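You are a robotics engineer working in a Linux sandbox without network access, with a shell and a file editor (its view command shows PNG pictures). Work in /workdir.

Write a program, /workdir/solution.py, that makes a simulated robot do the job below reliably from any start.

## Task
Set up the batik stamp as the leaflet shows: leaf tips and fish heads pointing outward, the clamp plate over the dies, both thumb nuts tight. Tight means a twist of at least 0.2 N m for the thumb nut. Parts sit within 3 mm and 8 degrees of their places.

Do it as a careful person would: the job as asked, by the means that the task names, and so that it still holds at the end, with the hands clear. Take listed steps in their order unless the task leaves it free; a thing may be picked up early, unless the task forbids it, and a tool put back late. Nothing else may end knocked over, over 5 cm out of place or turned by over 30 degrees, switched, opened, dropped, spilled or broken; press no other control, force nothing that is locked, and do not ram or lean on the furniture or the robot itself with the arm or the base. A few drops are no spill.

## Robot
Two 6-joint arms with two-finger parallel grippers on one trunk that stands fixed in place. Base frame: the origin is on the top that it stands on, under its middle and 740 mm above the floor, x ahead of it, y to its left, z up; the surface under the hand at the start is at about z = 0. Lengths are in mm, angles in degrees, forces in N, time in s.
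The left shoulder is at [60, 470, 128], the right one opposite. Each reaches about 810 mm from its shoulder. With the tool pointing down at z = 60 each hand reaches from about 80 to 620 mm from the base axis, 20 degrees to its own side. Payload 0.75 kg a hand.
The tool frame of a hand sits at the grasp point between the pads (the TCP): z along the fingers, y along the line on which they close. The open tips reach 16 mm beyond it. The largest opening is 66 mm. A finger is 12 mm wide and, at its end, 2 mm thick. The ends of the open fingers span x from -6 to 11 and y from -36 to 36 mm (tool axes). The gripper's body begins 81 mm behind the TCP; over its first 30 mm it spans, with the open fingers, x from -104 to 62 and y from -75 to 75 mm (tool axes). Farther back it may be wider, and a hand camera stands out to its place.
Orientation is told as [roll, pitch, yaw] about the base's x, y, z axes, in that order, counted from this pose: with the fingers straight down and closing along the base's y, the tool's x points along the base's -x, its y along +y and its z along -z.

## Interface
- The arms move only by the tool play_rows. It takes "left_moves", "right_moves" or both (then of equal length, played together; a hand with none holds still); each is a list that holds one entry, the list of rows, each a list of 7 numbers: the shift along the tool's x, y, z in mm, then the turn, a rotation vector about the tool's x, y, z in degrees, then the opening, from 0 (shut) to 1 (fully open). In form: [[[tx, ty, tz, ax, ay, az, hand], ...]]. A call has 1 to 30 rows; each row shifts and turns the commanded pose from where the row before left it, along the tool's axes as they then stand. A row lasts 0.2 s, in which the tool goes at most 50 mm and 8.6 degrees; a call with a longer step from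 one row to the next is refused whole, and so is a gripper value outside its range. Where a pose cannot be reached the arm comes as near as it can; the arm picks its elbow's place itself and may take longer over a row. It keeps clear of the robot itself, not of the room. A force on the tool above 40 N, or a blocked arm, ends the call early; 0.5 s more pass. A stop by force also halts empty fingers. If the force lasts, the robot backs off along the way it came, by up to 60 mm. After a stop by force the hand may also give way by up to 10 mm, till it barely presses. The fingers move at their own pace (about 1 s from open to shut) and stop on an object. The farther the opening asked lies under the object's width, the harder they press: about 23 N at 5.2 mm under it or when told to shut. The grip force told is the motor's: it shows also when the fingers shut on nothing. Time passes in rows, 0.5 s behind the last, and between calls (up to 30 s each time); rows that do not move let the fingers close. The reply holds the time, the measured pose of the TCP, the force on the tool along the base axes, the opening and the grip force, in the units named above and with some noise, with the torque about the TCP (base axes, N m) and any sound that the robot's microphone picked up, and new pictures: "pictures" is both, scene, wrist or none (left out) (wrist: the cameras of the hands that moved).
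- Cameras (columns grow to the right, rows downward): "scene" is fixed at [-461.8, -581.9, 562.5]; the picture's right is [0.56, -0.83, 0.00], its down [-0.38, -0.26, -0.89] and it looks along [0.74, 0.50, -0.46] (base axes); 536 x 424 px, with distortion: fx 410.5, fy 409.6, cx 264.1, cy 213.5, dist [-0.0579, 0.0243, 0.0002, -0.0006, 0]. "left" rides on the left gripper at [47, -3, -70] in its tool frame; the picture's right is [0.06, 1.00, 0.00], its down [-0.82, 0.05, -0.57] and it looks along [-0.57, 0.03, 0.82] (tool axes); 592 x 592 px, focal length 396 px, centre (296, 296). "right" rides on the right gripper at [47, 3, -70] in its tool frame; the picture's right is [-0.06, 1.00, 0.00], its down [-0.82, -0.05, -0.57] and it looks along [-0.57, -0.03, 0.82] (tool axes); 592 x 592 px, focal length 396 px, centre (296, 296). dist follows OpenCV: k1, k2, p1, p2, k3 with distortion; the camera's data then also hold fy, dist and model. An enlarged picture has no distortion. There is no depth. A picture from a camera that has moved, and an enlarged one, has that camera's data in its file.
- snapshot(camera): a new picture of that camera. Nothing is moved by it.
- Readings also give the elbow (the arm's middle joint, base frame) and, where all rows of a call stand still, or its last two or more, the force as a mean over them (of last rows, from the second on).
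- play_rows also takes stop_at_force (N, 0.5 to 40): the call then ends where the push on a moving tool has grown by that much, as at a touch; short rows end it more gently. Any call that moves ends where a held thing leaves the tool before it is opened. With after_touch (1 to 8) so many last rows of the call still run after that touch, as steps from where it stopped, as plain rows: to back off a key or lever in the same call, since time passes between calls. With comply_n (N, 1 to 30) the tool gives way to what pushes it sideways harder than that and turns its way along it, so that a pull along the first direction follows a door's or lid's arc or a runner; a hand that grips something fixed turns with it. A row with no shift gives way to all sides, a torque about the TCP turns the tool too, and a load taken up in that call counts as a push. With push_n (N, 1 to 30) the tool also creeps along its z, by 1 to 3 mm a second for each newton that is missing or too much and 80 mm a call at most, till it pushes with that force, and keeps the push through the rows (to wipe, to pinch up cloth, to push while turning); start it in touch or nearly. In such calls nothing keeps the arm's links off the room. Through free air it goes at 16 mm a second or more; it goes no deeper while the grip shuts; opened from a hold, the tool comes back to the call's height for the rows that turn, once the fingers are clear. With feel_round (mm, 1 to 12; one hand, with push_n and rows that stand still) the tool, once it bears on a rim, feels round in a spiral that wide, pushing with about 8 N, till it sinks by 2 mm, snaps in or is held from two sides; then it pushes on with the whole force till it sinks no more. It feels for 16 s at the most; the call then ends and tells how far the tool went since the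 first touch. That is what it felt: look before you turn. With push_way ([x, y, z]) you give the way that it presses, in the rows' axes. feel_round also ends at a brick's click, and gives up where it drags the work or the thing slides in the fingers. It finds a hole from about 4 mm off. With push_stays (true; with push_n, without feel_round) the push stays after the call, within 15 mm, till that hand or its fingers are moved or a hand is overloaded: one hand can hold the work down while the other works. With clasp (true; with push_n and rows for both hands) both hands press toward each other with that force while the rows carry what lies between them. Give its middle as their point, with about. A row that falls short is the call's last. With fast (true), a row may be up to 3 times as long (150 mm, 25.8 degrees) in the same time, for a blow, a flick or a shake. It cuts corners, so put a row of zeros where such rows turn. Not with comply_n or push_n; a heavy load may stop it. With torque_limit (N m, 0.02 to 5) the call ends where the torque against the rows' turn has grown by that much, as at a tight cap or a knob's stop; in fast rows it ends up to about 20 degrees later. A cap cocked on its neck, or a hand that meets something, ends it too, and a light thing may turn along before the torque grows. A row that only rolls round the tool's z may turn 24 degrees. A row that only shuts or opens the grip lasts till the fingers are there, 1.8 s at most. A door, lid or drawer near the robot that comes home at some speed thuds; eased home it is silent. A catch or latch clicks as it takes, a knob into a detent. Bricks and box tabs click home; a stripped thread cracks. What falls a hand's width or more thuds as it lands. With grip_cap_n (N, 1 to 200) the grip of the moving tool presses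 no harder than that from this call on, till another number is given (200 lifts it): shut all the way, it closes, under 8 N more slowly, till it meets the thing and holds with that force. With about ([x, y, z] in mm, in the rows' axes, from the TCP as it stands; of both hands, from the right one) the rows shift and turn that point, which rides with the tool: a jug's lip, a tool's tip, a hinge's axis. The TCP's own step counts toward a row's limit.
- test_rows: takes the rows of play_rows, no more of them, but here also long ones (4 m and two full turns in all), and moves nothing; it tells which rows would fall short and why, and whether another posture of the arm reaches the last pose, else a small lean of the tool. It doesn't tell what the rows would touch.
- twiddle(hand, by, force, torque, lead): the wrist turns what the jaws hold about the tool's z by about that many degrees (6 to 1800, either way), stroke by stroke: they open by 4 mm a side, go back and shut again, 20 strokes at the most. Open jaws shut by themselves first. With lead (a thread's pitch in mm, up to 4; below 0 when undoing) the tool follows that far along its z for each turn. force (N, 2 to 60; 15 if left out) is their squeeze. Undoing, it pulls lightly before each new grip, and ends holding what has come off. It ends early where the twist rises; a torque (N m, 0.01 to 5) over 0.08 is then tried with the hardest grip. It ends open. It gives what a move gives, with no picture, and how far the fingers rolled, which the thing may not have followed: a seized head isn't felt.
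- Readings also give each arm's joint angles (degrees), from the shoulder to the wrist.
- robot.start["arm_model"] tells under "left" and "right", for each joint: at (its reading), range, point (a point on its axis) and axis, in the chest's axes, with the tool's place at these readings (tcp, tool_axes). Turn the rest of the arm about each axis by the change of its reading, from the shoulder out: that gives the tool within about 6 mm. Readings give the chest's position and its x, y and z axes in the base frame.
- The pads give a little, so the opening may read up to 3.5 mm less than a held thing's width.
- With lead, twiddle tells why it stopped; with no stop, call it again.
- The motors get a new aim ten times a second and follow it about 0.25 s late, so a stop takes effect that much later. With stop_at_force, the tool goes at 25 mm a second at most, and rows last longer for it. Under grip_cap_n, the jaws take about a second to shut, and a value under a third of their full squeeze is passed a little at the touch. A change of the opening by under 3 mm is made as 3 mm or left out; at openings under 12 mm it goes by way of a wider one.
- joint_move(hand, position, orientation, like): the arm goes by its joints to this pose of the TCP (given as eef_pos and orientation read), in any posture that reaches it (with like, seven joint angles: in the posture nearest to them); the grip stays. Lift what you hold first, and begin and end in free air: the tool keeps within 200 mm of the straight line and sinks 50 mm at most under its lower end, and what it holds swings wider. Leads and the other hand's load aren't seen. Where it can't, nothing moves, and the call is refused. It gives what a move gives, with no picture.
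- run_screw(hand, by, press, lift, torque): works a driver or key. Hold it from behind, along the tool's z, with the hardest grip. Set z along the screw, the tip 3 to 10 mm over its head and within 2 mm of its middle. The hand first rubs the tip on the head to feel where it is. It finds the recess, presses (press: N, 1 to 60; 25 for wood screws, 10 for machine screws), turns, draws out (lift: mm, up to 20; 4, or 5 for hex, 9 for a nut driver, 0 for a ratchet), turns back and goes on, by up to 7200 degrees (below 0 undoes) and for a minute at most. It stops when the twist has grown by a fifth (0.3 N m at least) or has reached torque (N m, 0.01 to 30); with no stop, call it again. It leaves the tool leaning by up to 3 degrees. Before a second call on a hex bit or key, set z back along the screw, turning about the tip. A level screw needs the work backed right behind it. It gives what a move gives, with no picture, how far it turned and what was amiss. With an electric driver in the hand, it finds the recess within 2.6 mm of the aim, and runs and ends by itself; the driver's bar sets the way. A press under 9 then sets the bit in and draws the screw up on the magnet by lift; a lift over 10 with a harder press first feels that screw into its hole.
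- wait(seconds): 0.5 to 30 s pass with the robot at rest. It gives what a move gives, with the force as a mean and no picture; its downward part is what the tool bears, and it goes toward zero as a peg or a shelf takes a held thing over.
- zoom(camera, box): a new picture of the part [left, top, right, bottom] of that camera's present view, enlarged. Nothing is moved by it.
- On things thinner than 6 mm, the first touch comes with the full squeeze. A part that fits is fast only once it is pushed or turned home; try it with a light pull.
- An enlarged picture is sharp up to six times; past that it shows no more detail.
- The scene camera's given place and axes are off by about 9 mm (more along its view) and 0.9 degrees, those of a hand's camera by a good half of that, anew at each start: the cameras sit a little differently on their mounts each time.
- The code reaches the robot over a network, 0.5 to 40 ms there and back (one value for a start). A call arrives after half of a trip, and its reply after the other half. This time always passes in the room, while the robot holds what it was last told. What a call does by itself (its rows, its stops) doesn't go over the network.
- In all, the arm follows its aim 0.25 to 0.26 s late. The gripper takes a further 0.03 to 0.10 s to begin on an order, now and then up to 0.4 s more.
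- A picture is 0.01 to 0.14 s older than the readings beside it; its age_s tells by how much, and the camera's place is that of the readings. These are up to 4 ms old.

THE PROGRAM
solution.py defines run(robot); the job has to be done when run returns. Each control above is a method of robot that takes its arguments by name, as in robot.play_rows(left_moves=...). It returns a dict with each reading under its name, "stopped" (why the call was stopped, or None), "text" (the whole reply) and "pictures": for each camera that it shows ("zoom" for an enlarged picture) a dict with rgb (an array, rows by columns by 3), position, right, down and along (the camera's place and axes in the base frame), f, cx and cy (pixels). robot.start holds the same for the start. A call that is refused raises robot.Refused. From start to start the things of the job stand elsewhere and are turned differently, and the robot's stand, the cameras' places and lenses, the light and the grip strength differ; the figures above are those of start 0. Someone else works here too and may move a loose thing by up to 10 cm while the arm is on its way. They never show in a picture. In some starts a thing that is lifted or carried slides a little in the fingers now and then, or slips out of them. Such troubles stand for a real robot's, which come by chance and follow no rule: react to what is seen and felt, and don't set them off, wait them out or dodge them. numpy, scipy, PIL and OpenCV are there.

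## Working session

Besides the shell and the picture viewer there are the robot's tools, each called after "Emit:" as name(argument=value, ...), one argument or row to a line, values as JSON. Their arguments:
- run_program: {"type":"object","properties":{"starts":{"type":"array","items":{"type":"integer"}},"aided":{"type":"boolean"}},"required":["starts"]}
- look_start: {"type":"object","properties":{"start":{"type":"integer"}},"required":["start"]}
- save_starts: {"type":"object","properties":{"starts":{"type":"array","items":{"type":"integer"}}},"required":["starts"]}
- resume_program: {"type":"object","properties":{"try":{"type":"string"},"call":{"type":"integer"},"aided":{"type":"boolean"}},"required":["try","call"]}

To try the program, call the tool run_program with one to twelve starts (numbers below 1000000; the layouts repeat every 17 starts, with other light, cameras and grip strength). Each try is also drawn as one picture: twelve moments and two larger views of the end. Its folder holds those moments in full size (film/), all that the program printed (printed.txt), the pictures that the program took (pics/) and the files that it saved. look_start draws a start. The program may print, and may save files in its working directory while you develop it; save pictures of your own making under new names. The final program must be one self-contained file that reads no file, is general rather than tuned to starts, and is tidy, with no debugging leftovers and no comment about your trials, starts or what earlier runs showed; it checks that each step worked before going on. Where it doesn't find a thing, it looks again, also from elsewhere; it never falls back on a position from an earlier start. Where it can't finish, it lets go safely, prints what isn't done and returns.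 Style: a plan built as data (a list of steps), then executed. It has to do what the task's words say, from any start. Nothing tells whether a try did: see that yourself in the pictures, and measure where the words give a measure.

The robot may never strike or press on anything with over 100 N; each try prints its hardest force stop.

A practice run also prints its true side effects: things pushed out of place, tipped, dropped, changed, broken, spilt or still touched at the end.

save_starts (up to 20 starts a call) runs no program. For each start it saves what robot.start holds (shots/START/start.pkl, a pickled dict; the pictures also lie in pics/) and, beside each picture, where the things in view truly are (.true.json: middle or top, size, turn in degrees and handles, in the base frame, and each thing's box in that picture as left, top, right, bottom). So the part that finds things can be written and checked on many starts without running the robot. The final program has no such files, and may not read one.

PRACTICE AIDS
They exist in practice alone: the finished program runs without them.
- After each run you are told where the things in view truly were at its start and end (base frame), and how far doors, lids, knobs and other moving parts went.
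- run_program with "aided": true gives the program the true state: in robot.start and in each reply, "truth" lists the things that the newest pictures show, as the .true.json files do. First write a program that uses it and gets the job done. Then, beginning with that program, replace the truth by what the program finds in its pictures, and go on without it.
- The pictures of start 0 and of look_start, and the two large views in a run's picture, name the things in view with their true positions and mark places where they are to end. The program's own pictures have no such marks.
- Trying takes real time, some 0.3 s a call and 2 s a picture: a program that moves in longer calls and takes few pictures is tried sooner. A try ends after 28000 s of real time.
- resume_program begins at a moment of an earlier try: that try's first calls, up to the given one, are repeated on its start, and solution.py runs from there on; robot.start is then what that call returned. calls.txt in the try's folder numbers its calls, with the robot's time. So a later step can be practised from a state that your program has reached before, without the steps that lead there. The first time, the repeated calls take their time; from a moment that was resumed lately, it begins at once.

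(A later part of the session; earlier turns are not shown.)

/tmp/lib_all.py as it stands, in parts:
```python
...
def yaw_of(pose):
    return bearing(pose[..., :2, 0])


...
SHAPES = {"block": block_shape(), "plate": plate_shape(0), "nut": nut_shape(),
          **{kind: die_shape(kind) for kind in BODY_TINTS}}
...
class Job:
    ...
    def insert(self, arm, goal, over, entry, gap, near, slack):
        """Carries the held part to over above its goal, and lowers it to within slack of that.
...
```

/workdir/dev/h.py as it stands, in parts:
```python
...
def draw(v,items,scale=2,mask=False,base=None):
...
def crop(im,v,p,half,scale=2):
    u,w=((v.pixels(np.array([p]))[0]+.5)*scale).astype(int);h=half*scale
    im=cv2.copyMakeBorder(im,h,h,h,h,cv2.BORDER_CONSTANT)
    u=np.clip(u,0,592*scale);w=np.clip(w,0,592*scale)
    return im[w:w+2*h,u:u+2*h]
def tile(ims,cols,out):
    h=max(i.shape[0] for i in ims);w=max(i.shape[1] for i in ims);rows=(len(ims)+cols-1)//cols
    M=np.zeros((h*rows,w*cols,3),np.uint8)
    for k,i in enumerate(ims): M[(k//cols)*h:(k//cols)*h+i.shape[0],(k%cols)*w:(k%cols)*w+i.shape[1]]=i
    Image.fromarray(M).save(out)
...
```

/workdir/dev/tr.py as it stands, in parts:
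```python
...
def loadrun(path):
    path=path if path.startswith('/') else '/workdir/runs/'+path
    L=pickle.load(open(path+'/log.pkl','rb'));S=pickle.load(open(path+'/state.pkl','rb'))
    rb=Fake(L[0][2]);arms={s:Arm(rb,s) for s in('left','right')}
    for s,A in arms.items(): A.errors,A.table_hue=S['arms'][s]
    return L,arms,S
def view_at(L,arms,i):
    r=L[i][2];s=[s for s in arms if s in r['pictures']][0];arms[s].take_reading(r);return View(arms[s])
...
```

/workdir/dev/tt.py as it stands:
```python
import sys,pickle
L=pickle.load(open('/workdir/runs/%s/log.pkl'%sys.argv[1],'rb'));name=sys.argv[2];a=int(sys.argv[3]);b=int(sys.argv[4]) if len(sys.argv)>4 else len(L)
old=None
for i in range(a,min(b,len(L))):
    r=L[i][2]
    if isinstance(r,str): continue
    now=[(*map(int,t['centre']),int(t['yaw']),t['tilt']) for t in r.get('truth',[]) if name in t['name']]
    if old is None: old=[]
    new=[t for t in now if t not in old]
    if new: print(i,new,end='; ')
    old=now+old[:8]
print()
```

```bash
cd /workdir/dev && grep -n "TROUBLE\|STEP\|STOP" ../runs/033_start37/notes.txt | head -40; grep -n "TROUBLE\|STEP\|STOP" ../runs/033_start41/notes.txt | head -40;  grep -n "TROUBLE\|STEP\|STOP\|fallen" ../runs/033_start42/notes.txt | head -40; grep -n "TROUBLE\|STEP\|STOP\|fallen" ../runs/033_start38/notes.txt | head -40
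```

```text
1:0 STEP find the stamp block
2:61 STEP fit the flower die
3:68 TROUBLE inject flower 0 6 [125.88  90.86  20.39]
4:70 TROUBLE the flower is not in the fingers
13:102 STEP fit the leaf dies
14:105 TROUBLE moved leaf [372.78 174.19  -0.7 ]
18:124 TROUBLE inject leaf 0 4 [154.11 -53.93 135.26]
20:128 TROUBLE the leaf is not in the fingers
33:203 TROUBLE the fingers did not get down beside the leaf
48:215 STOP play_rows stopped in row 10 (right hand): the force on the tool passed its limit at 40 N (the readings are from after the stop); the commanded pose is now the measured one
49:215 TROUBLE the right arm was stopped: stopped in row 10 (right hand): the force on the tool passed its limit at 40 N (the readings are from after the stop); the commanded pose is now the measured one
50:228 TROUBLE the fingers did not get down beside the leaf
51:233 STOP play_rows stopped in row 4 (right hand): the force on the tool passed its limit at 42 N (the readings are from after the stop); the commanded pose is now the measured one
52:233 TROUBLE the right arm was stopped: stopped in row 4 (right hand): the force on the tool passed its limit at 42 N (the readings are from after the stop); the commanded pose is now the measured one
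53:246 TROUBLE the fingers did not get down beside the leaf
1:0 STEP find the stamp block
2:61 STEP fit the flower die
3:69 TROUBLE inject flower 1 6 [355.99 101.3   23.72]
4:71 TROUBLE the flower is not in the fingers
13:100 STEP fit the leaf dies
15:109 TROUBLE inject leaf 15 30 [336.43 254.48  63.68]
16:113 TROUBLE the leaf is not in the fingers
24:161 TROUBLE rescue leaf [335.17 126.35  13.16] 101.37 [340.   120.     9.79] 29.37
34:218 TROUBLE the leaf does not sit in its place
39:232 TROUBLE rescue leaf [ 276.84 -104.36   83.73] 29.24 [360. -80.   0.] 0.00
62:318 STEP fit the fish dies
72:356 TROUBLE inject fish 3 11 [ 239.9  -146.85  112.54]
74:365 TROUBLE the fish is not in the fingers
78:381 TROUBLE rescue fish [ 267.64 -139.3    85.6 ] 22.22 [360. -80.   0.] 0.00
94:450 STEP fit the clamp plate
99:463 TROUBLE inject plate 1 5 [ 218.33 -190.27  150.45]
101:469 TROUBLE the plate is not in the fingers
128:500 STEP fit and tighten the thumb nuts
138:529 TROUBLE injected stroke trouble
146:567 STOP play_rows stopped in row 10 (right hand): the torque grew by the amount asked; the commanded pose is now the measured one
151:587 TROUBLE inject nut 7 17 [ 366.79 -151.19   55.52]
152:590 TROUBLE the nut is not in the fingers
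154:611 TROUBLE the fingers did not get down beside the nut
155:624 TROUBLE the fingers did not get down beside the nut
156:637 TROUBLE the fingers did not get down beside the nut
157:644 STOP play_rows stopped in row 3 (right hand): the arm was blocked (hand on something outside); the commanded pose is now the measured one
158:644 TROUBLE the right arm was stopped: stopped in row 3 (right hand): the arm was blocked (hand on something outside); the commanded pose is now the measured one
1:0 STEP find the stamp block
2:61 STEP fit the flower die
5:74 TROUBLE inject flower 7 11 [180.89 -96.35 102.37]
7:78 TROUBLE the flower is not in the fingers
10:87 STEP fit the leaf dies
11:90 TROUBLE moved leaf [386.09 314.87  -0.25]
12:100 TROUBLE inject leaf 1 6 [388.12 314.46  23.62]
13:102 TROUBLE the leaf is not in the fingers
44:193 STEP fit the fish dies
47:204 TROUBLE inject fish 0 4 [205.92 -47.6  138.33]
49:208 TROUBLE the fish is not in the fingers
51:217 fallen fish [188.6  -64.62  65.1 ] 100.02 [573.72 797.1  559.69] [837.49 797.1  623.51]
52:224 fallen fish [190.83 -64.3   78.33] 92.52 [698.56 784.22 536.46] [843.25 784.39 592.97]
53:224 TROUBLE rescue fish [190.83 -64.3   78.33] 92.52 None None
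54:224 TROUBLE a fallen fish is out of reach
56:231 fallen fish [189.1  -66.07  67.85] 98.23 [631.19 751.83 571.72] [792.3  751.83 585.64]
57:238 fallen fish [190.22 -65.39  78.66] 94.52 [714.48 758.44 545.7 ] [827.45 758.44 563.39]
58:238 TROUBLE rescue fish [190.22 -65.39  78.66] 94.52 None None
59:238 TROUBLE a fallen fish is out of reach
61:245 fallen fish [189.61 -65.61  67.1 ] 96.57 [626.79 780.3  549.86] [829.37 780.3  618.13]
62:252 fallen fish [190.49 -64.17  77.72] 94.12 [656.56 806.09 560.17] [838.95 806.09 598.89]
63:252 TROUBLE rescue fish [190.49 -64.17  77.72] 94.12 None None
64:252 TROUBLE a fallen fish is out of reach
66:259 fallen fish [189.52 -65.5   68.08] 97.27 [610.42 793.74 551.1 ] [827.59 793.74 611.29]
67:266 fallen fish [190.91 -63.4   75.07] 93.00 [666.17 795.87 567.94] [864.74 795.87 616.42]
68:266 TROUBLE rescue fish [190.91 -63.4   75.07] 93.00 None None
69:266 TROUBLE a fallen fish is out of reach
71:273 fallen fish [181.9  -58.66  74.32] 108.90 [643.78 711.22 528.31] [665.83 879.83 674.09]
72:280 fallen fish [189.91 -65.9   79.52] 92.39 [641.62 761.76 540.37] [774.11 761.76 549.  ]
73:280 TROUBLE rescue fish [189.91 -65.9   79.52] 92.39 None None
74:280 TROUBLE a fallen fish is out of reach
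1:0 STEP find the stamp block
2:61 STEP fit the flower die
3:69 TROUBLE inject flower 3 6 [397.36  56.74  20.91]
4:71 TROUBLE the flower is not in the fingers
13:104 STEP fit the leaf dies
14:111 TROUBLE inject leaf 1 6 [202.78 355.67  23.67]
15:113 TROUBLE the leaf is not in the fingers
41:190 STEP fit the fish dies
63:258 STEP fit the clamp plate
64:268 STOP play_rows stopped in row 6 (right hand): the held thing left the tool; the commanded pose is now the measured one
65:268 TROUBLE the right arm was stopped: stopped in row 6 (right hand): the held thing left the tool; the commanded pose is now the measured one
73:286 TROUBLE inject plate 1 5 [ 273.39 -189.31  149.21]
75:294 TROUBLE the plate is not in the fingers
94:324 STEP fit and tighten the thumb nuts
107:371 TROUBLE injected stroke trouble
112:395 STOP play_rows stopped in row 7 (right hand): the torque grew by the amount asked; the commanded pose is now the measured one
117:417 TROUBLE inject nut 2 16 [  47.07 -218.52   60.62]
118:420 TROUBLE the nut is not in the fingers
138:514 TROUBLE the nut does not get tight
143:523 fallen nut [272.12   2.27  78.15] 3.95 [432.99 396.78 423.21] [579.8  593.3  580.71]
147:530 fallen nut [272.     1.99  77.88] 3.80 [448.51 422.25 410.52] [575.84 577.44 581.87]
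148:530 TROUBLE rescue nut [272.     1.99  77.88] 3.80 [220.  80.   0.] 0.00
168:624 TROUBLE the nut does not get tight
185:701 TROUBLE the nut does not get tight
190:710 fallen nut [273.01   1.45  77.97] 5.17 [460.94 382.42 409.15] [579.59 597.74 582.26]
206:773 TROUBLE the nut does not get tight
```

View /workdir/runs/033_start37/film.png

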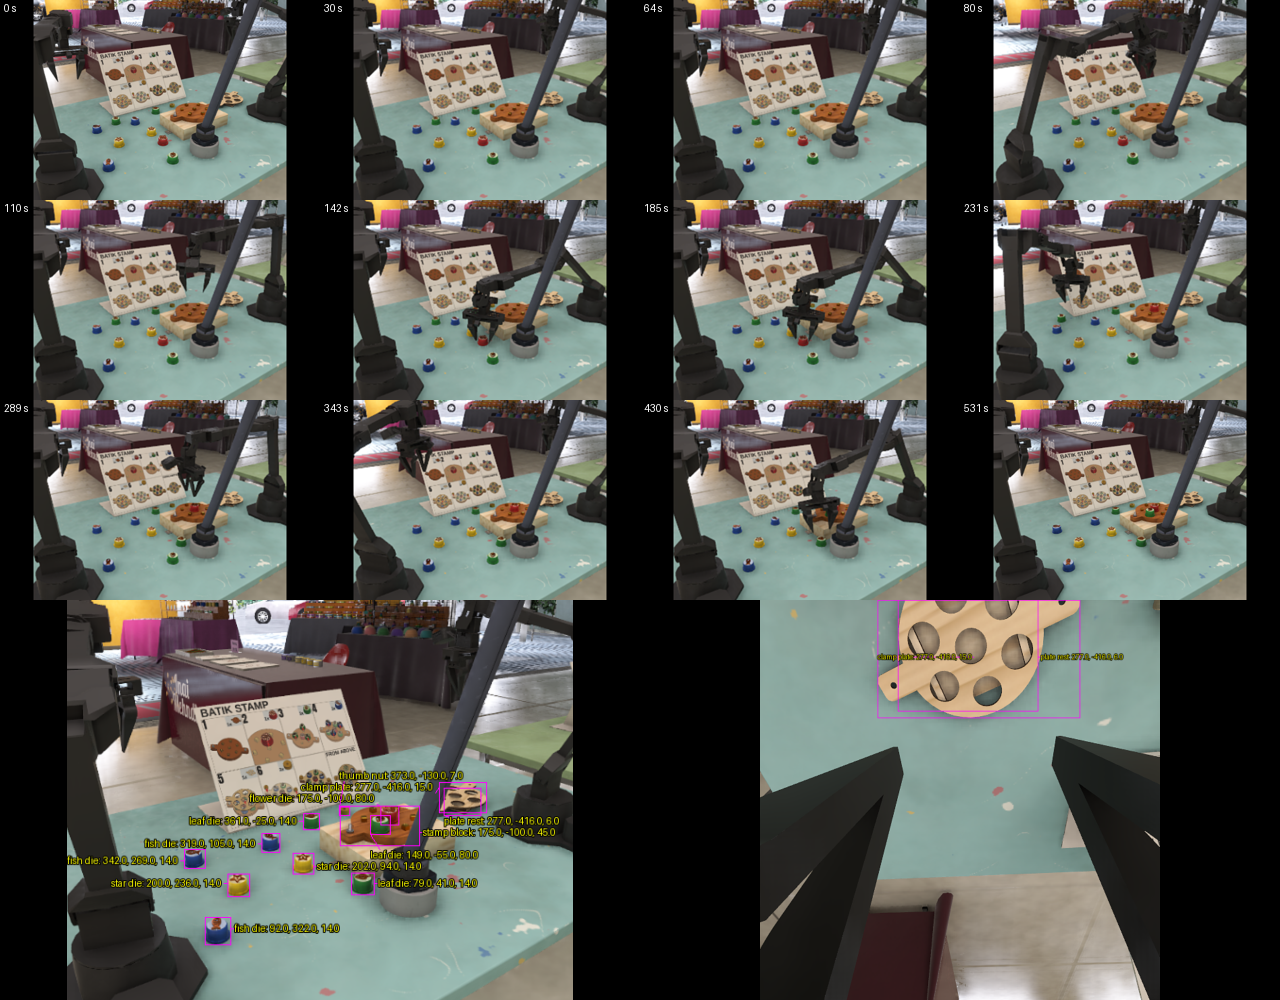

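```bash
cd /workdir/dev && ls ../runs/033_start37/film; python tr.py 033_start37 192 236; python tr.py 033_start41 598 646
```

```text
00_0s.png
01_30s.png
02_64s.png
03_80s.png
04_110s.png
05_142s.png
06_185s.png
07_231s.png
08_289s.png
09_343s.png
10_430s.png
11_531s.png
192 play_ l 6 t420 [152.9 -57.  129.5] [-79.3  51.1  37.1  -2.   94.5  -7.6] o 41.6 F [-0.7  2.1 -4.6]   
193 play_ l 1 t421 [152.9 -57.1 129.9] [-79.3  51.   37.1  -2.   94.4  -7.6] o 65.6 F [ 0.4 -4.7 -3.3] P  
194 play_ l 19 t426 [279.2 420.  292.7] [-11.5 -13.2  90.4  -2.4 103.9 -14.5] o 65.6 F [ 4.7 -2.2  3.5]   
195 play_ r 21 t430 [93.3 36.6 68.5] [81.9 43.8 61.6 12.2 74.1 89.5] o 65.6 F [ -1.  -11.9  -0.7]   
196 play_ r 1 t431 [93.2 36.7 68.5] [81.9 43.8 61.6 12.2 74.1 89.5] o 65.6 F [ -1.5 -11.2   0.2] P  
197 play_ r 5 t433 [85.2 43.3 39.1] [82.9 45.8 64.  12.9 68.1 88.4] o 50.6 F [0.7 1.  3.7]   
198 play_ r 11 t436 [84.4 43.6 34.9] [83.  46.2 64.1 12.8 67.7 88.3] o 50.6 F [-0.3  4.3  1. ]   
199 play_ r 11 t438 [83.9 41.9 32.8] [83.  46.3 64.3 13.  67.8 88.4] o 50.6 F [-0.9 -1.5  0.9]   
200 play_ r 11 t441 [83.4 39.9 31.9] [83.  46.3 64.6 13.  68.  88.2] o 50.6 F [-2.3 -6.3 -1.4]   
201 play_ r 11 t444 [84.7 42.4 35.1] [82.9 46.3 63.9 12.8 68.3 88. ] o 50.6 F [-1.3 -3.7  1.3]   
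202 play_ r 5 t446 [81.  42.5 28.3] [83.2 46.9 64.1 13.2 67.7 88.2] o 50.6 F [-3.3 -7.2  5.8]   
203 play_ r 1 t446 [80.7 42.8 27.8] [83.3 47.  64.1 13.1 67.7 88.3] o 50.6 F [-3.6 -2.1  7.3]   
204 play_ r 4 t448 [98.2 37.1 62. ] [81.4 44.9 60.9 12.2 74.5 88.4] o 65.9 F [-0.6  2.4 -4.5]   
205 play_ r 1 t448 [98.2 37.2 62.2] [81.4 44.9 60.8 12.1 74.6 88.4] o 65.9 F [ 0.   2.3 -3.7] P  
206 play_ r 5 t450 [96.4 42.2 56.3] [81.6 44.  63.6 12.7 69.5 88.2] o 50.9 F [ 3.5 -2.1 20.9]   
207 play_ r 11 t453 [96.5 42.6 56.5] [81.6 43.8 64.1 12.7 68.8 88.2] o 51.8 F [  1.  -20.7  23.2]   
208 play_ r 11 t454 [96.4 42.5 56.5] [81.7 43.8 64.  12.6 68.9 88.4] o 51.5 F [ 7.3 -9.8 28.3]   
209 play_ r 11 t454 [96.4 42.4 56.5] [81.6 43.8 64.  12.7 68.9 88.3] o 51.5 F [ 6.1 -8.4 29.9]   
210 play_ r 11 t455 [96.4 42.4 56.5] [81.6 43.8 64.  12.7 68.9 88.3] o 51.5 F [ 6.6 -8.8 29.2]   
211 play_ r 11 t456 [96.4 42.3 56.5] [81.6 43.8 64.1 12.7 68.9 88.3] o 51.2 F [ 5.8 -9.1 29.9]   
212 play_ r 11 t457 [96.4 42.3 56.5] [81.6 43.8 64.1 12.7 68.9 88.3] o 51.2 F [ 6.9 -9.1 29.2]   
213 play_ r 11 t457 [96.4 42.3 56.5] [81.6 43.8 64.1 12.7 68.9 88.3] o 51.2 F [ 6.  -7.3 28.2]   
214 play_ r 11 t458 [96.4 42.3 56.5] [81.6 43.8 64.1 12.7 68.9 88.3] o 51.2 F [ 6.4 -8.4 29.6]   
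215 play_ r 13 t460 [96.6 41.8 56.4] [81.6 43.8 64.  12.7 69.1 88.4] o 50.2 F [0.3 3.4 3.1]  stopped in row 10 (right hand): the force on the tool passed its limit at 40 N (the readings are from after the stop); the commanded pose is now the measured one 
216 play_ r 3 t462 [96.  38.3 69.4] [81.6 43.8 61.4 12.4 73.8 88.3] o 65.9 F [-1.5 -9.9 -0.3]   
217 play_ r 1 t462 [96.  38.4 69.4] [81.6 43.8 61.4 12.4 73.8 88.4] o 65.9 F [-0.7 -9.8 -1.3] P  
218 play_ r 5 t464 [86.4 42.7 38.1] [82.9 46.1 63.6 12.5 68.7 88.5] o 49.9 F [ 1.1 -0.4  2.9]   
219 play_ r 11 t467 [83.8 42.1 33.1] [82.9 46.4 64.2 13.1 67.9 88.2] o 50.2 F [-1.1 -1.7  1.1]   
220 play_ r 11 t470 [82.6 40.5 31.5] [83.1 46.3 64.6 13.  67.8 88.2] o 50.2 F [-1.7 -2.9  0.7]   
221 play_ r 11 t472 [82.5 40.7 31.4] [83.1 46.2 64.8 13.1 67.5 88. ] o 50.2 F [-2.3 -3.5 -0.4]   
222 play_ r 11 t475 [84.2 42.9 33.8] [82.9 46.4 64.  13.1 67.9 88. ] o 49.9 F [-3.4 -6.6 -1.2]   
223 play_ r 11 t478 [83.6 42.1 32.8] [83.  46.3 64.4 13.1 67.6 88.1] o 50.6 F [-2.8  5.7  1.8]   
224 play_ r 11 t481 [83.9 41.4 33.5] [82.9 46.1 64.6 13.1 67.7 88. ] o 50.6 F [-2.6  0.7  1.5]   
225 play_ r 11 t483 [84.5 43.  34.6] [82.9 46.2 64.1 13.1 67.8 87.9] o 49.9 F [-2.4  3.   2.9]   
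226 play_ r 11 t486 [84.2 41.4 33.9] [82.9 46.1 64.4 13.  67.9 88.1] o 50.6 F [-3.2 -0.4  2.3]   
227 play_ r 5 t488 [82.7 41.7 31.2] [83.1 46.5 64.3 13.1 67.8 88.4] o 50.2 F [-4.7 -8.2  8.7]   
228 play_ r 1 t488 [82.4 42.1 30.7] [83.1 46.6 64.3 13.1 67.7 88.4] o 50.6 F [-4.7 -3.2  9.2]   
229 play_ r 4 t490 [101.   36.8  60.7] [81.2 45.1 60.7 11.8 74.6 88.6] o 65.9 F [-1.6  1.7 -4.7]   
230 play_ r 1 t491 [101.4  36.9  61.6] [81.1 45.  60.8 12.  74.6 88.5] o 65.9 F [-0.7  2.8 -4.1] P  
231 play_ r 5 t492 [96.4 42.2 56.4] [81.7 43.9 63.9 12.6 69.2 88.5] o 51.2 F [ 1.3 -1.7 18.7]   
232 play_ r 11 t495 [96.3 42.7 56.5] [81.7 43.9 63.7 12.6 69.2 88.1] o 51.8 F [  0.1 -11.4  23.3]   
233 play_ r 11 t496 [96.3 41.8 56.5] [81.7 43.8 64.  12.6 69.1 88.1] o 50.6 F [0.3 0.3 2.4]  stopped in row 4 (right hand): the force on the tool passed its limit at 42 N (the readings are from after the stop); the commanded pose is now the measured one 
234 play_ r 3 t498 [95.8 38.8 69.9] [81.7 43.8 61.2 12.2 73.9 88.6] o 65.9 F [ -0.9 -10.4  -0.6]   
235 play_ r 1 t498 [95.8 38.9 70. ] [81.6 43.8 61.2 12.4 74.  88.5] o 65.9 F [ -0.3 -10.1  -0.8] P  
598 play_ r 1 t1276 [ 366.9 -147.9  122.6] [  46.1   29.5   74.     1.7   72.7 -117.9] o 65.5 F [-3.2 -4.9 -0.3] P  
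599 play_ r 6 t1278 [318.7 -71.7  66.5] [  56.6   38.4   71.2    1.7   66.8 -112.2] o 65.5 F [-5.6 -8.8  0.6]   
600 play_ r 1 t1279 [318.8 -71.2  66. ] [  56.7   38.3   71.3    1.7   66.5 -112.2] o 65.5 F [-3.2 -7.2  1.2] P  
601 play_ r 5 t1281 [324.6 -69.6  38.6] [  56.1   40.4   73.5    1.8   61.  -112. ] o 40.3 F [3.4 0.3 7.2]   
602 play_ r 11 t1284 [326.3 -70.5  33.9] [  56.    40.7   74.     1.5   60.  -111.8] o 40.3 F [ 2.2 -1.5  3.6]   
603 play_ r 11 t1286 [326.8 -70.7  31.8] [  55.9   40.9   74.     1.6   59.9 -111.7] o 40.0 F [8.  5.2 2.9]   
604 play_ r 11 t1289 [325.5 -72.2  31.8] [  55.9   40.7   74.3    1.6   59.9 -112.1] o 40.0 F [ 3.  -2.6  1.6]   
605 play_ r 11 t1292 [325.8 -72.4  31.7] [  55.9   40.7   74.3    1.6   59.9 -111.6] o 40.0 F [8.1 2.6 5.7]   
606 play_ r 11 t1295 [325.6 -72.4  31.7] [  55.9   40.7   74.4    1.5   59.9 -111.8] o 40.0 F [ 4.7 -4.3  3.8]   
607 play_ r 11 t1297 [325.5 -72.3  31.6] [  55.9   40.7   74.4    1.6   59.9 -111.7] o 40.0 F [9.3 1.6 3.7]   
608 play_ r 11 t1300 [325.1 -72.   31.2] [  56.    41.    73.9    1.5   60.4 -111.6] o 40.3 F [12.8  2.2  6.9]   
609 play_ r 11 t1303 [325.1 -72.   31.5] [  56.    40.9   74.1    1.5   60.2 -111.7] o 40.0 F [ 9.9 -0.1  4.5]   
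610 play_ r 5 t1304 [325.3 -72.   30.7] [  56.    40.9   74.2    1.5   60.1 -111.9] o 40.3 F [10.   0.  15.6]   
611 play_ r 1 t1305 [325.7 -72.9  28.3] [  56.    41.4   73.9    1.3   60.4 -111.9] o 40.3 F [10.8 -1.1 15.5]   
612 play_ r 4 t1306 [314.7 -77.   51.7] [  56.6   39.9   71.7    1.8   67.4 -111.9] o 65.9 F [ 7.1 -2.7 -5.7]   
613 play_ r 1 t1307 [314.6 -76.8  52.1] [  56.6   39.9   71.6    1.8   67.5 -111.8] o 65.9 F [ 6.7 -2.9 -6.7] P  
614 play_ r 5 t1309 [320.6 -68.3  44.8] [  56.7   39.7   73.3    1.4   61.9 -111.2] o 41.4 F [ 8.5 -2.1 11.9]   
615 play_ r 11 t1312 [323.5 -67.5  38.2] [  56.5   40.3   73.7    1.5   60.3 -111.8] o 40.7 F [ 8.4 -3.7 10.9]   
616 play_ r 11 t1314 [324.5 -68.9  34.7] [  56.2   40.5   74.     1.6   59.9 -111.8] o 40.7 F [15.5  6.6 13.1]   
617 play_ r 11 t1317 [324.9 -69.1  32.5] [  56.2   40.9   73.8    1.6   60.  -112. ] o 40.7 F [12.1  1.6 14.1]   
618 play_ r 11 t1320 [325.  -69.4  31.8] [  56.1   41.    73.9    1.7   59.9 -111.8] o 40.3 F [15.3  4.4 13.2]   
619 play_ r 11 t1322 [325.1 -70.1  31.3] [  56.    41.1   73.7    1.8   60.3 -111.8] o 40.3 F [15.9  2.4 13. ]   
620 play_ r 11 t1325 [325.3 -70.1  31.5] [  56.    41.    73.9    1.7   60.  -111.6] o 40.0 F [17.1  3.8 12.5]   
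621 play_ r 11 t1328 [325.2 -70.1  31.4] [  56.    40.9   74.     1.8   59.9 -112. ] o 40.0 F [14.4 -1.9 12.1]   
622 play_ r 11 t1331 [325.3 -70.3  31.4] [  56.    40.8   74.2    1.7   59.6 -111.7] o 40.0 F [18.3  3.6 10.6]   
623 play_ r 5 t1332 [325.3 -70.4  30.8] [  56.    40.9   74.1    1.8   59.7 -111.9] o 40.0 F [14.8 -3.3 21.2]   
624 play_ r 1 t1333 [325.4 -70.5  30.3] [  56.    41.    74.2    1.8   59.7 -112. ] o 40.0 F [15.1 -2.  24.9]   
625 play_ r 4 t1334 [317.7 -78.4  41.6] [  56.2   41.1   71.6    1.8   66.9 -112. ] o 65.9 F [16.   2.3 -8.9]   
626 play_ r 1 t1335 [317.3 -78.6  42.2] [  56.2   41.    71.7    1.8   66.9 -111.9] o 65.9 F [17.1  2.5 -7.5] P  
627 play_ r 5 t1337 [321.6 -74.7  37. ] [  56.2   40.2   74.1    1.4   61.8 -111.7] o 41.8 F [16.9 -0.9 16.2]   
628 play_ r 11 t1340 [323.2 -72.9  34.3] [  56.2   40.5   74.2    1.4   60.8 -112.1] o 41.8 F [14.3 -5.1 16.4]   
629 play_ r 11 t1342 [323.9 -72.   32.2] [  56.2   40.9   73.9    1.4   60.7 -111.9] o 41.4 F [16.  -4.7 15.8]   
630 play_ r 11 t1345 [324.1 -71.7  31.9] [  56.2   41.    73.8    1.4   60.7 -111.9] o 41.8 F [15.4 -8.  15.5]   
631 play_ r 11 t1348 [324.2 -71.7  31.5] [  56.1   41.1   73.7    1.4   60.9 -111.9] o 41.4 F [17.2 -7.4 14.7]   
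632 play_ r 11 t1351 [324.5 -71.4  31.5] [  56.1   41.    73.9    1.5   60.5 -111.9] o 41.4 F [21.1 -3.1 16.9]   
633 play_ r 11 t1353 [324.5 -71.5  31.6] [  56.1   40.9   74.     1.5   60.3 -111.9] o 41.0 F [19.2 -5.4 16. ]   
634 play_ r 11 t1356 [324.5 -71.3  31.5] [  56.1   40.9   74.     1.5   60.3 -111.9] o 41.4 F [21.1 -3.1 16.1]   
635 play_ r 11 t1359 [324.4 -71.4  31.1] [  56.1   41.1   73.7    1.5   60.7 -111.9] o 41.4 F [24.9 -0.2 15.4]   
636 play_ r 5 t1360 [324.5 -71.2  30.9] [  56.1   41.1   73.9    1.6   60.4 -111.9] o 41.4 F [20.2 -5.7 26. ]   
637 play_ r 1 t1361 [324.3 -71.3  30.9] [  56.1   41.1   73.8    1.5   60.6 -112. ] o 41.0 F [ 16.1 -12.   26.4]   
638 play_ r 4 t1362 [319.8 -69.5  41.4] [  56.6   41.6   70.8    1.9   65.5 -111.9] o 64.1 F [ 27.6   7.6 -12.3]   
639 play_ r 1 t1363 [319.6 -69.5  41.7] [  56.6   41.6   70.8    1.9   65.5 -111.9] o 64.4 F [ 27.6   7.9 -12.3] P  
640 play_ r 5 t1365 [322.4 -72.3  35.8] [  56.3   40.5   73.9    1.3   61.3 -111.8] o 41.8 F [26.1 -2.  13.4]   
641 play_ r 11 t1368 [322.9 -72.3  35.6] [  56.3   40.5   74.     1.3   61.1 -111.4] o 41.8 F [ 18.2 -12.1  15.8]   
642 play_ r 11 t1370 [323.1 -71.9  35.5] [  56.3   40.5   73.9    1.4   61.  -111.5] o 42.1 F [ 19.  -11.1  20.9]   
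643 play_ r 11 t1373 [323.3 -71.4  34.5] [  56.2   40.7   73.8    1.5   61.  -111.6] o 42.5 F [ 19.3 -12.5  22.6]   
644 play_ r 11 t1374 [324.  -72.9  34.3] [  56.1   40.6   74.     1.5   60.9 -111.6] o 41.4 F [-0.4 -0.9  0.9]  stopped in row 3 (right hand): the arm was blocked (hand on something outside); the commanded pose is now the measured one 
645 play_ r 24 t1379 [ 279.9 -418.8  291.8] [ 13.2 -12.9  90.    1.5  99.5  14.9] o 41.4 F [5.3 1.4 3. ]   
```

```bash
cd /workdir/dev && cat > /tmp/v1.py <<'E'
import sys; sys.path.insert(0,'/workdir/dev')
from tr import *
ims=[]
for run,calls in (('033_start37',[196,205]),('033_start41',[600,613])):
    L,arms,S=loadrun(run)
    print(S['block'][:2,3],yaw_of(S['block']),[t for t in L[0][2]['truth'] if 'block' in t['name'] or 'cradle' in t['name']])
    for c in calls:
        v=view_at(L,arms,c);ims.append(draw(v,[(SHAPES['block'],S['block'],(255,0,0))],1))
ims.append(np.array(Image.open('/workdir/runs/033_start37/film/10_430s.png').convert('RGB')))
tile(ims,3,'/tmp/a.png')
E
python /tmp/v1.py
```

```text
[ 178.01 -100.08] -0.15021109094593288 []
[ 218.79 -102.  ] -0.3277798281157715 [{'name': 'stamp block', 'centre': [225.0, -100.0, 45.0], 'size': [232.0, 158.0, 79.0], 'yaw': -90.0, 'tilt': 0, 'foot_top_z': [6.0, 85.0]}]
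```

View /tmp/a.png

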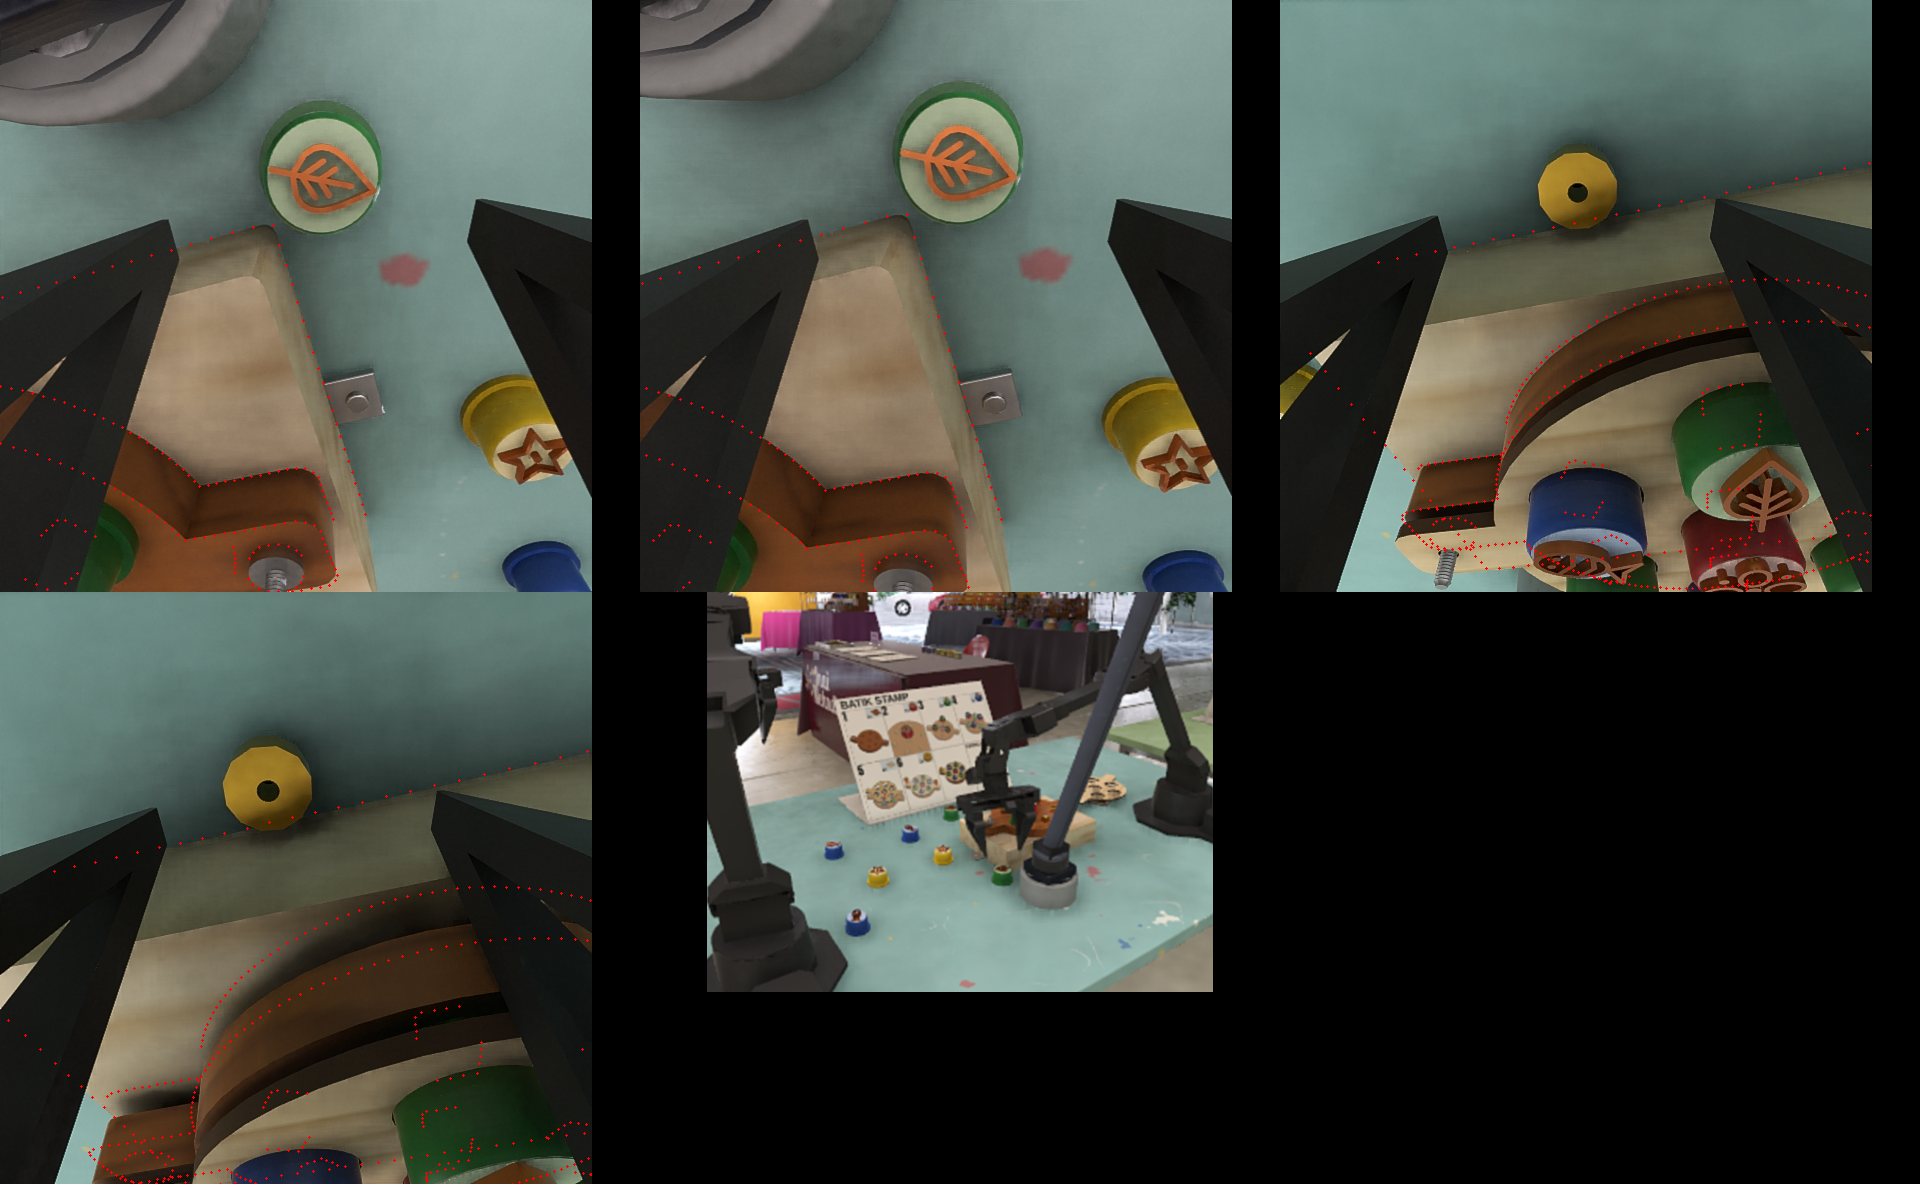

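```bash
cd /workdir/dev && grep -n "nut" ../runs/033_start38/notes.txt | sed -n 1,40p; python tt.py 033_start38 nut 410 530; python tr.py 033_start38 420 450 | grep " P "; grep -l "held thing left" ../runs/*/notes.txt; cat p2.py p4.py
```

```text
94:324 STEP fit and tighten the thumb nuts
95:332 hold nut 24.30 [-0.44  1.12  0.04 -0.12  0.34  0.17] [ 1.6   1.14 19.86]
96:334 hold nut 24.30 [-0.01 -0.31  0.37 -0.1  -0.07  0.16] [ 1.68  0.84 19.48]
98:340 hold nut 24.30 [-0.25  0.01 -0.22  0.02  0.06  0.07] [ 1.92  0.91 19.7 ]
99:344 hold nut 24.30 [ 0.31  0.   -1.98  0.13 -0.44 -0.18] [ 1.65  0.82 21.68]
108:373 sweep nut look_around [ 274.47 -199.14   62.53]
109:380 sits nut [-0.25 -0.43 -2.29  0.24 -0.6  13.99]
115:407 sits nut [-1.22  0.4   0.51  0.38  0.36  4.34]
116:417 hold nut 24.30 [-0.6   2.5   0.52 -0.11  0.03 -0.23] [-0.04  1.33 19.25]
117:417 TROUBLE inject nut 2 16 [  47.07 -218.52   60.62]
118:420 TROUBLE the nut is not in the fingers
119:422 sweep nut look_around [  47.07 -218.52   20.62]
120:436 hold nut 24.30 [ 0.38  0.24 -1.79 -0.11 -0.01 -0.04] [-1.01  0.98 21.25]
121:438 hold nut 24.30 [-0.41  0.02 -0.06  0.28  0.34 -0.41] [-0.62  1.11 21.31]
123:445 hold nut 24.30 [-0.21 -0.04  0.19 -0.22 -0.11  0.52] [-0.41  1.13 21.12]
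124:449 hold nut 24.30 [ 0.23  0.24  0.12 -0.26 -0.08 -0.53] [-0.69  1.3  21.  ]
138:514 TROUBLE the nut does not get tight
139:516 sweep nut look_around [271.82   0.47  62.94]
140:523 sits nut [-1.55  0.83 -6.15  1.01  4.12 -8.14]
141:523 sits nut [-0.22  0.31 -6.16  0.72 -0.99 -7.43]
142:523 sits nut [-0.59  0.44 -5.55  0.3   1.27 -7.02]
143:523 fallen nut [272.12   2.27  78.15] 3.95 [432.99 396.78 423.21] [579.8  593.3  580.71]
144:530 sits nut [-1.24  0.53 -5.81 -0.26  2.82 -7.25]
145:530 sits nut [-0.24  0.66 -5.95  0.21 -0.19 -5.99]
146:530 sits nut [-0.75  0.33 -5.8   0.83  0.52 -8.  ]
147:530 fallen nut [272.     1.99  77.88] 3.80 [448.51 422.25 410.52] [575.84 577.44 581.87]
148:530 TROUBLE rescue nut [272.     1.99  77.88] 3.80 [220.  80.   0.] 0.00
149:544 sweep nut look_around [219.66  81.28   4.54]
150:560 hold nut 24.30 [ 0.7   0.27 -1.83  0.02  0.1   0.33] [-1.2  -0.48 20.35]
151:562 hold nut 24.30 [-0.06 -0.1  -0.32 -0.21 -0.06  0.05] [-1.12 -0.56 20.67]
153:567 hold nut 24.30 [-0.31 -0.35  0.11 -0.    0.02 -0.26] [-0.73 -0.82 20.56]
154:573 hold nut 24.30 [ 0.09  0.39 -0.14  0.05 -0.18 -0.04] [-0.92 -0.47 20.7 ]
168:624 TROUBLE the nut does not get tight
169:626 sweep nut look_around [271.15   0.36  62.58]
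170:633 sits nut [-1.48  1.06 -5.68  1.78  1.13  9.49]
171:633 sits nut [-1.37  0.25 -6.15 -0.82  0.91  9.43]
172:633 sits nut [-1.13  0.59 -5.11 -0.06 -0.26 10.32]
185:701 TROUBLE the nut does not get tight
186:703 sweep nut look_around [271.15   0.36  62.58]
187:710 sits nut [ 0.76 -0.55 -5.28 -0.02  0.99 -5.  ]
410 [(50, -220, 7, -6, 0), (274, -200, 82, -86, 0)]; 415 [(50, -218, 7, -7, 0)]; 416 [(49, -219, 48, -7, 0)]; 418 [(46, -166, 7, 40, 180)]; 435 [(46, -166, 47, 40, 180)]; 436 [(46, -165, 47, 40, 180)]; 437 [(275, -1, 128, 30, 180)]; 439 [(276, 0, 107, 30, 179)]; 440 [(276, 1, 104, 30, 179)]; 441 [(274, -1, 101, 30, 179)]; 442 [(275, 2, 103, 31, 179)]; 443 [(275, 0, 103, 30, 179)]; 444 [(275, 0, 102, 30, 179)]; 446 [(274, -1, 93, 30, 180)]; 447 [(275, 0, 93, 30, 180)]; 448 [(275, 0, 92, 30, 180)]; 450 [(275, 0, 91, -68, 179)]; 451 [(276, 0, 82, -68, 180)]; 456 [(275, 0, 83, -7, 178), (274, -200, 82, -85, 0)]; 457 [(275, 0, 82, -7, 180)]; 459 [(275, -1, 82, -9, 180)]; 460 [(275, 0, 83, 52, 178)]; 461 [(274, 0, 82, 52, 180)]; 464 [(275, 0, 83, 112, 178)]; 465 [(275, 0, 82, 112, 180)]; 468 [(275, 0, 83, 173, 178)]; 469 [(275, 0, 82, 172, 180)]; 472 [(275, 0, 83, -127, 179), (275, -200, 82, -85, 0)]; 473 [(275, 0, 82, -127, 180)]; 479 [(275, -1, 82, -128, 180), (274, -200, 82, -85, 0)]; 480 [(275, 0, 83, -68, 179)]; 481 [(275, 0, 82, -68, 180)]; 483 [(275, -1, 82, -69, 180)]; 484 [(275, 0, 83, -8, 179)]; 485 [(275, -1, 82, -8, 180)]; 488 [(275, -1, 83, 53, 179)]; 489 [(275, -1, 82, 53, 180)]; 491 [(275, 0, 82, 53, 180)]; 492 [(275, 0, 83, 113, 179)]; 493 [(275, 0, 82, 112, 180)]; 495 [(275, -1, 82, 111, 180)]; 496 [(275, 0, 82, 172, 179)]; 497 [(275, 0, 82, 172, 180)]; 500 [(274, 0, 83, -127, 179)]; 501 [(275, 0, 82, -128, 180)]; 
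420 play_ r 1 t857 [271.9   1.1 138.2] [66.7 45.1 46.4 -2.8 87.3 51.5] o 0.0 F [-3.1 -5.9 -1.1] P  
424 play_ r 1 t863 [  47.9 -220.1  126.8] [ 93.7  -5.3 116.4  -2.8  68.2 120.9] o 65.9 F [-0.7  6.2  1.7] P  
426 play_ r 1 t868 [  48.8 -217.2  123.8] [ 93.5  -4.1 115.9  -2.9  68.1   0.2] o 65.9 F [-1.3 -5.9 -2.1] P  
428 play_ r 1 t873 [  43.9 -217.   124.4] [  94.6   -4.   115.7   -2.9   68.2 -118.1] o 65.9 F [ 0.5 -1.5 -2.3] P  
430 play_ r 1 t880 [  43.1 -165.5   63.9] [ 93.9  11.1 112.7  -2.6  56.   69. ] o 65.9 F [ 0.4 -6.6 -1. ] P  
436 play_ r 1 t890 [  43.  -164.8   58.7] [ 94.   11.9 112.9  -2.9  55.1  69.3] o 24.3 F [-0.3 -0.8 -6.6] P  
438 play_ r 1 t894 [271.8  -0.1 139.9] [66.8 45.6 45.3 -3.1 88.8 51.7] o 24.3 F [ -7.6 -14.   -3.5] P  
445 play_ r 1 t910 [271.8   0.8 113.1] [66.9 45.4 50.8 -3.4 82.6 51.6] o 24.3 F [0.8 3.6 0.4] P  
449 play_ r 1 t913 [271.8   0.5 102.9] [66.9 46.5 50.8 -3.3 82.6 51.5] o 24.3 F [-2.7 -4.   0.7] P  
../runs/033_start38/notes.txt
from p1 import *
for n in range(17):
    arms,b=layout(n);t=time.time();out=[]
    if b.block is None: continue
    J=Job.__new__(Job);J.arms=arms;J.bench=b
    for kind in ['flower','leaf','fish','plate','nut']:
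        for p in sorted([p for p in b.loose if p.kind==kind],key=lambda p:-abs(p.pose[1,3]-b.block[1,3])):
            goals=J.free_places(kind);tl=grips(kind,[0] if kind=='nut' else TILTS)
            m=plan_move(b,arms,p,goals,tl);pre=''
            if m is None:
                r=plan_relay(b,arms,p,goals,tl)
                if r is None: out.append('%s(%d,%d):NONE'%(kind,*p.pose[:2,3]));b.loose.remove(p);b.fitted.append(Part(kind,goals[0]));continue
                pre='[(%d,%d)%s%d/%d>(%d,%d)]'%(*p.pose[:2,3],r.arm.side[0].upper(),r.cost,round(180-lean_of(r.grip)),*r.goal[:2,3]);p.pose=r.goal
                m=plan_move(b,arms,p,goals,tl)
            b.loose.remove(p)
            out.append(pre+'%s%s%d/%d'%(kind[:2],m.arm.side[0].upper(),m.cost,round(180-lean_of(m.grip))))
            b.fitted.append(Part(kind,m.goal))
    print(n,b.block[:2,3],' '.join(out),round(time.time()-t,1))
from p1 import *
rng=np.random.default_rng(1)
for n in (0,1,5,13):
    arms,b=layout(n);out=[];t=time.time()
    for k in range(14):
        spot=b.free_spots(b.loose[0],b.block)[rng.integers(0,150)]
        kind='leaf' if k%3 else 'nut';lean=[99,180][k%2] if kind=='leaf' else 90
        P=Part(kind,turn('y',lean));low=apply(P.pose,P.corners())[:,2].min()
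        P.pose=spot@turn('z',rng.uniform(0,360))@shift(z=-low)@P.pose
        m=plan_rescue(b,arms,P)
        out.append('%s%d>%s'%(kind[0],lean,'NONE' if m is None else '%d/c%d'%(lean_of(m.goal),m.cost)))
    print(n,' '.join(out),round(time.time()-t))
```

```bash
cd /workdir/dev && cat > /tmp/v1.py <<'E'
import sys; sys.path.insert(0,'/workdir/dev')
from tr import *
ims=[]
L,arms,S=loadrun('033_start38')
for c,p in ((410,(47,-220,10)),(416,(46,-219,50)),(424,(43,-166,10)),(426,(43,-166,10)),(430,(43,-166,10)),(436,(43,-165,50))):
    v=view_at(L,arms,c);ims.append(crop(draw(v,[],3),v,p,80,3))
tile(ims,3,'/tmp/a.png')
E
python /tmp/v1.py; python tr.py 033_start38 258 272; python tt.py 033_start38 plate 258 280
```

```text
258 play_ r 1 t515 [ 294.6 -141.9  139.6] [  60.    21.3   83.6  -12.4   73.9 -103.8] o 65.9 F [ 0.5  1.3 -3.8] P  
259 play_ r 14 t518 [ 395.3 -481.7   68.4] [  -0.6   14.7  106.2   -3.5   58.1 -100.6] o 65.9 F [ 9.  -0.2 -0.8]   
260 play_ r 1 t519 [ 395.2 -481.8   68.4] [  -0.6   14.7  106.3   -3.5   58.1 -100.6] o 65.9 F [ 8.3  0.2 -0.7] P  
261 play_ r 5 t521 [ 394.5 -480.6   39.7] [  -0.8   16.8  110.1   -2.9   50.5 -101.3] o 48.0 F [2.1 0.7 4.1]   
262 play_ r 11 t524 [ 392.4 -483.4   33.9] [  -1.3   17.1  111.    -2.8   49.1 -101.5] o 48.0 F [-2.9  0.  -0.5]   
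263 play_ r 11 t526 [ 391.8 -480.6   33.9] [  -0.8   17.2  111.    -2.7   49.4 -101.4] o 48.0 F [-3.8 -0.2  0.8]   
264 play_ r 11 t529 [ 393.7 -479.8   33.7] [  -0.7   17.4  110.7   -2.7   49.3 -101. ] o 48.0 F [-1.4  0.4 -1. ]   
265 play_ r 11 t532 [ 393.  -480.8   34.7] [  -0.9   17.1  110.9   -2.8   49.2 -101.6] o 48.0 F [-3.2 -0.3 -1.2]   
266 play_ r 5 t533 [ 391.  -480.6   24.4] [  -0.8   18.9  110.9   -2.9   49.  -101.5] o 48.0 F [-1.8 -0.5  2.2]   
267 play_ r 1 t534 [ 390.9 -480.2   24.1] [  -0.8   18.9  110.9   -2.7   48.9 -101.5] o 31.0 F [-4.   0.6  2. ]   
268 play_ r 6 t536 [ 390.4 -480.1   60.8] [  -0.8   14.9  107.7   -2.5   56.9 -101.5] o 0.0 F [2.9 0.5 0.1]  stopped in row 6 (right hand): the held thing left the tool; the commanded pose is now the measured one 
269 play_ r 1 t537 [ 390.8 -479.9   60.7] [  -0.8   14.9  107.8   -2.5   56.6 -101.5] o 9.9 F [1.7 0.2 0.3]   
270 play_ r 6 t539 [ 388.4 -480.6  104.5] [  -0.8   10.6  103.6   -2.7   65.5 -101.5] o 9.9 F [-1.7 -0.6 -4.5]   
271 play_ r 28 t545 [ 372.9 -396.   118.4] [ 14.5   8.1 103.9  -3.   67.2 121.3] o 65.9 F [8.  0.5 0.6]   
258 [(377, -396, 15, -80, 0), (377, -396, 6, -80, 0)]; 267 [(377, -396, 15, -79, 0)]; 268 [(373, -397, 15, -79, 0)]; Traceback (most recent call last):
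  File "/tmp/v1.py", line 6, in <module>
    v=view_at(L,arms,c);ims.append(crop(draw(v,[],3),v,p,80,3))
  File "/workdir/dev/tr.py", line 9, in view_at
    r=L[i][2];s=[s for s in arms if s in r['pictures']][0];arms[s].take_reading(r);return View(arms[s])
                ~~~~~~~~~~~~~~~~~~~~~~~~~~~~~~~~~~~~~~~^^^
IndexError: list index out of range
```

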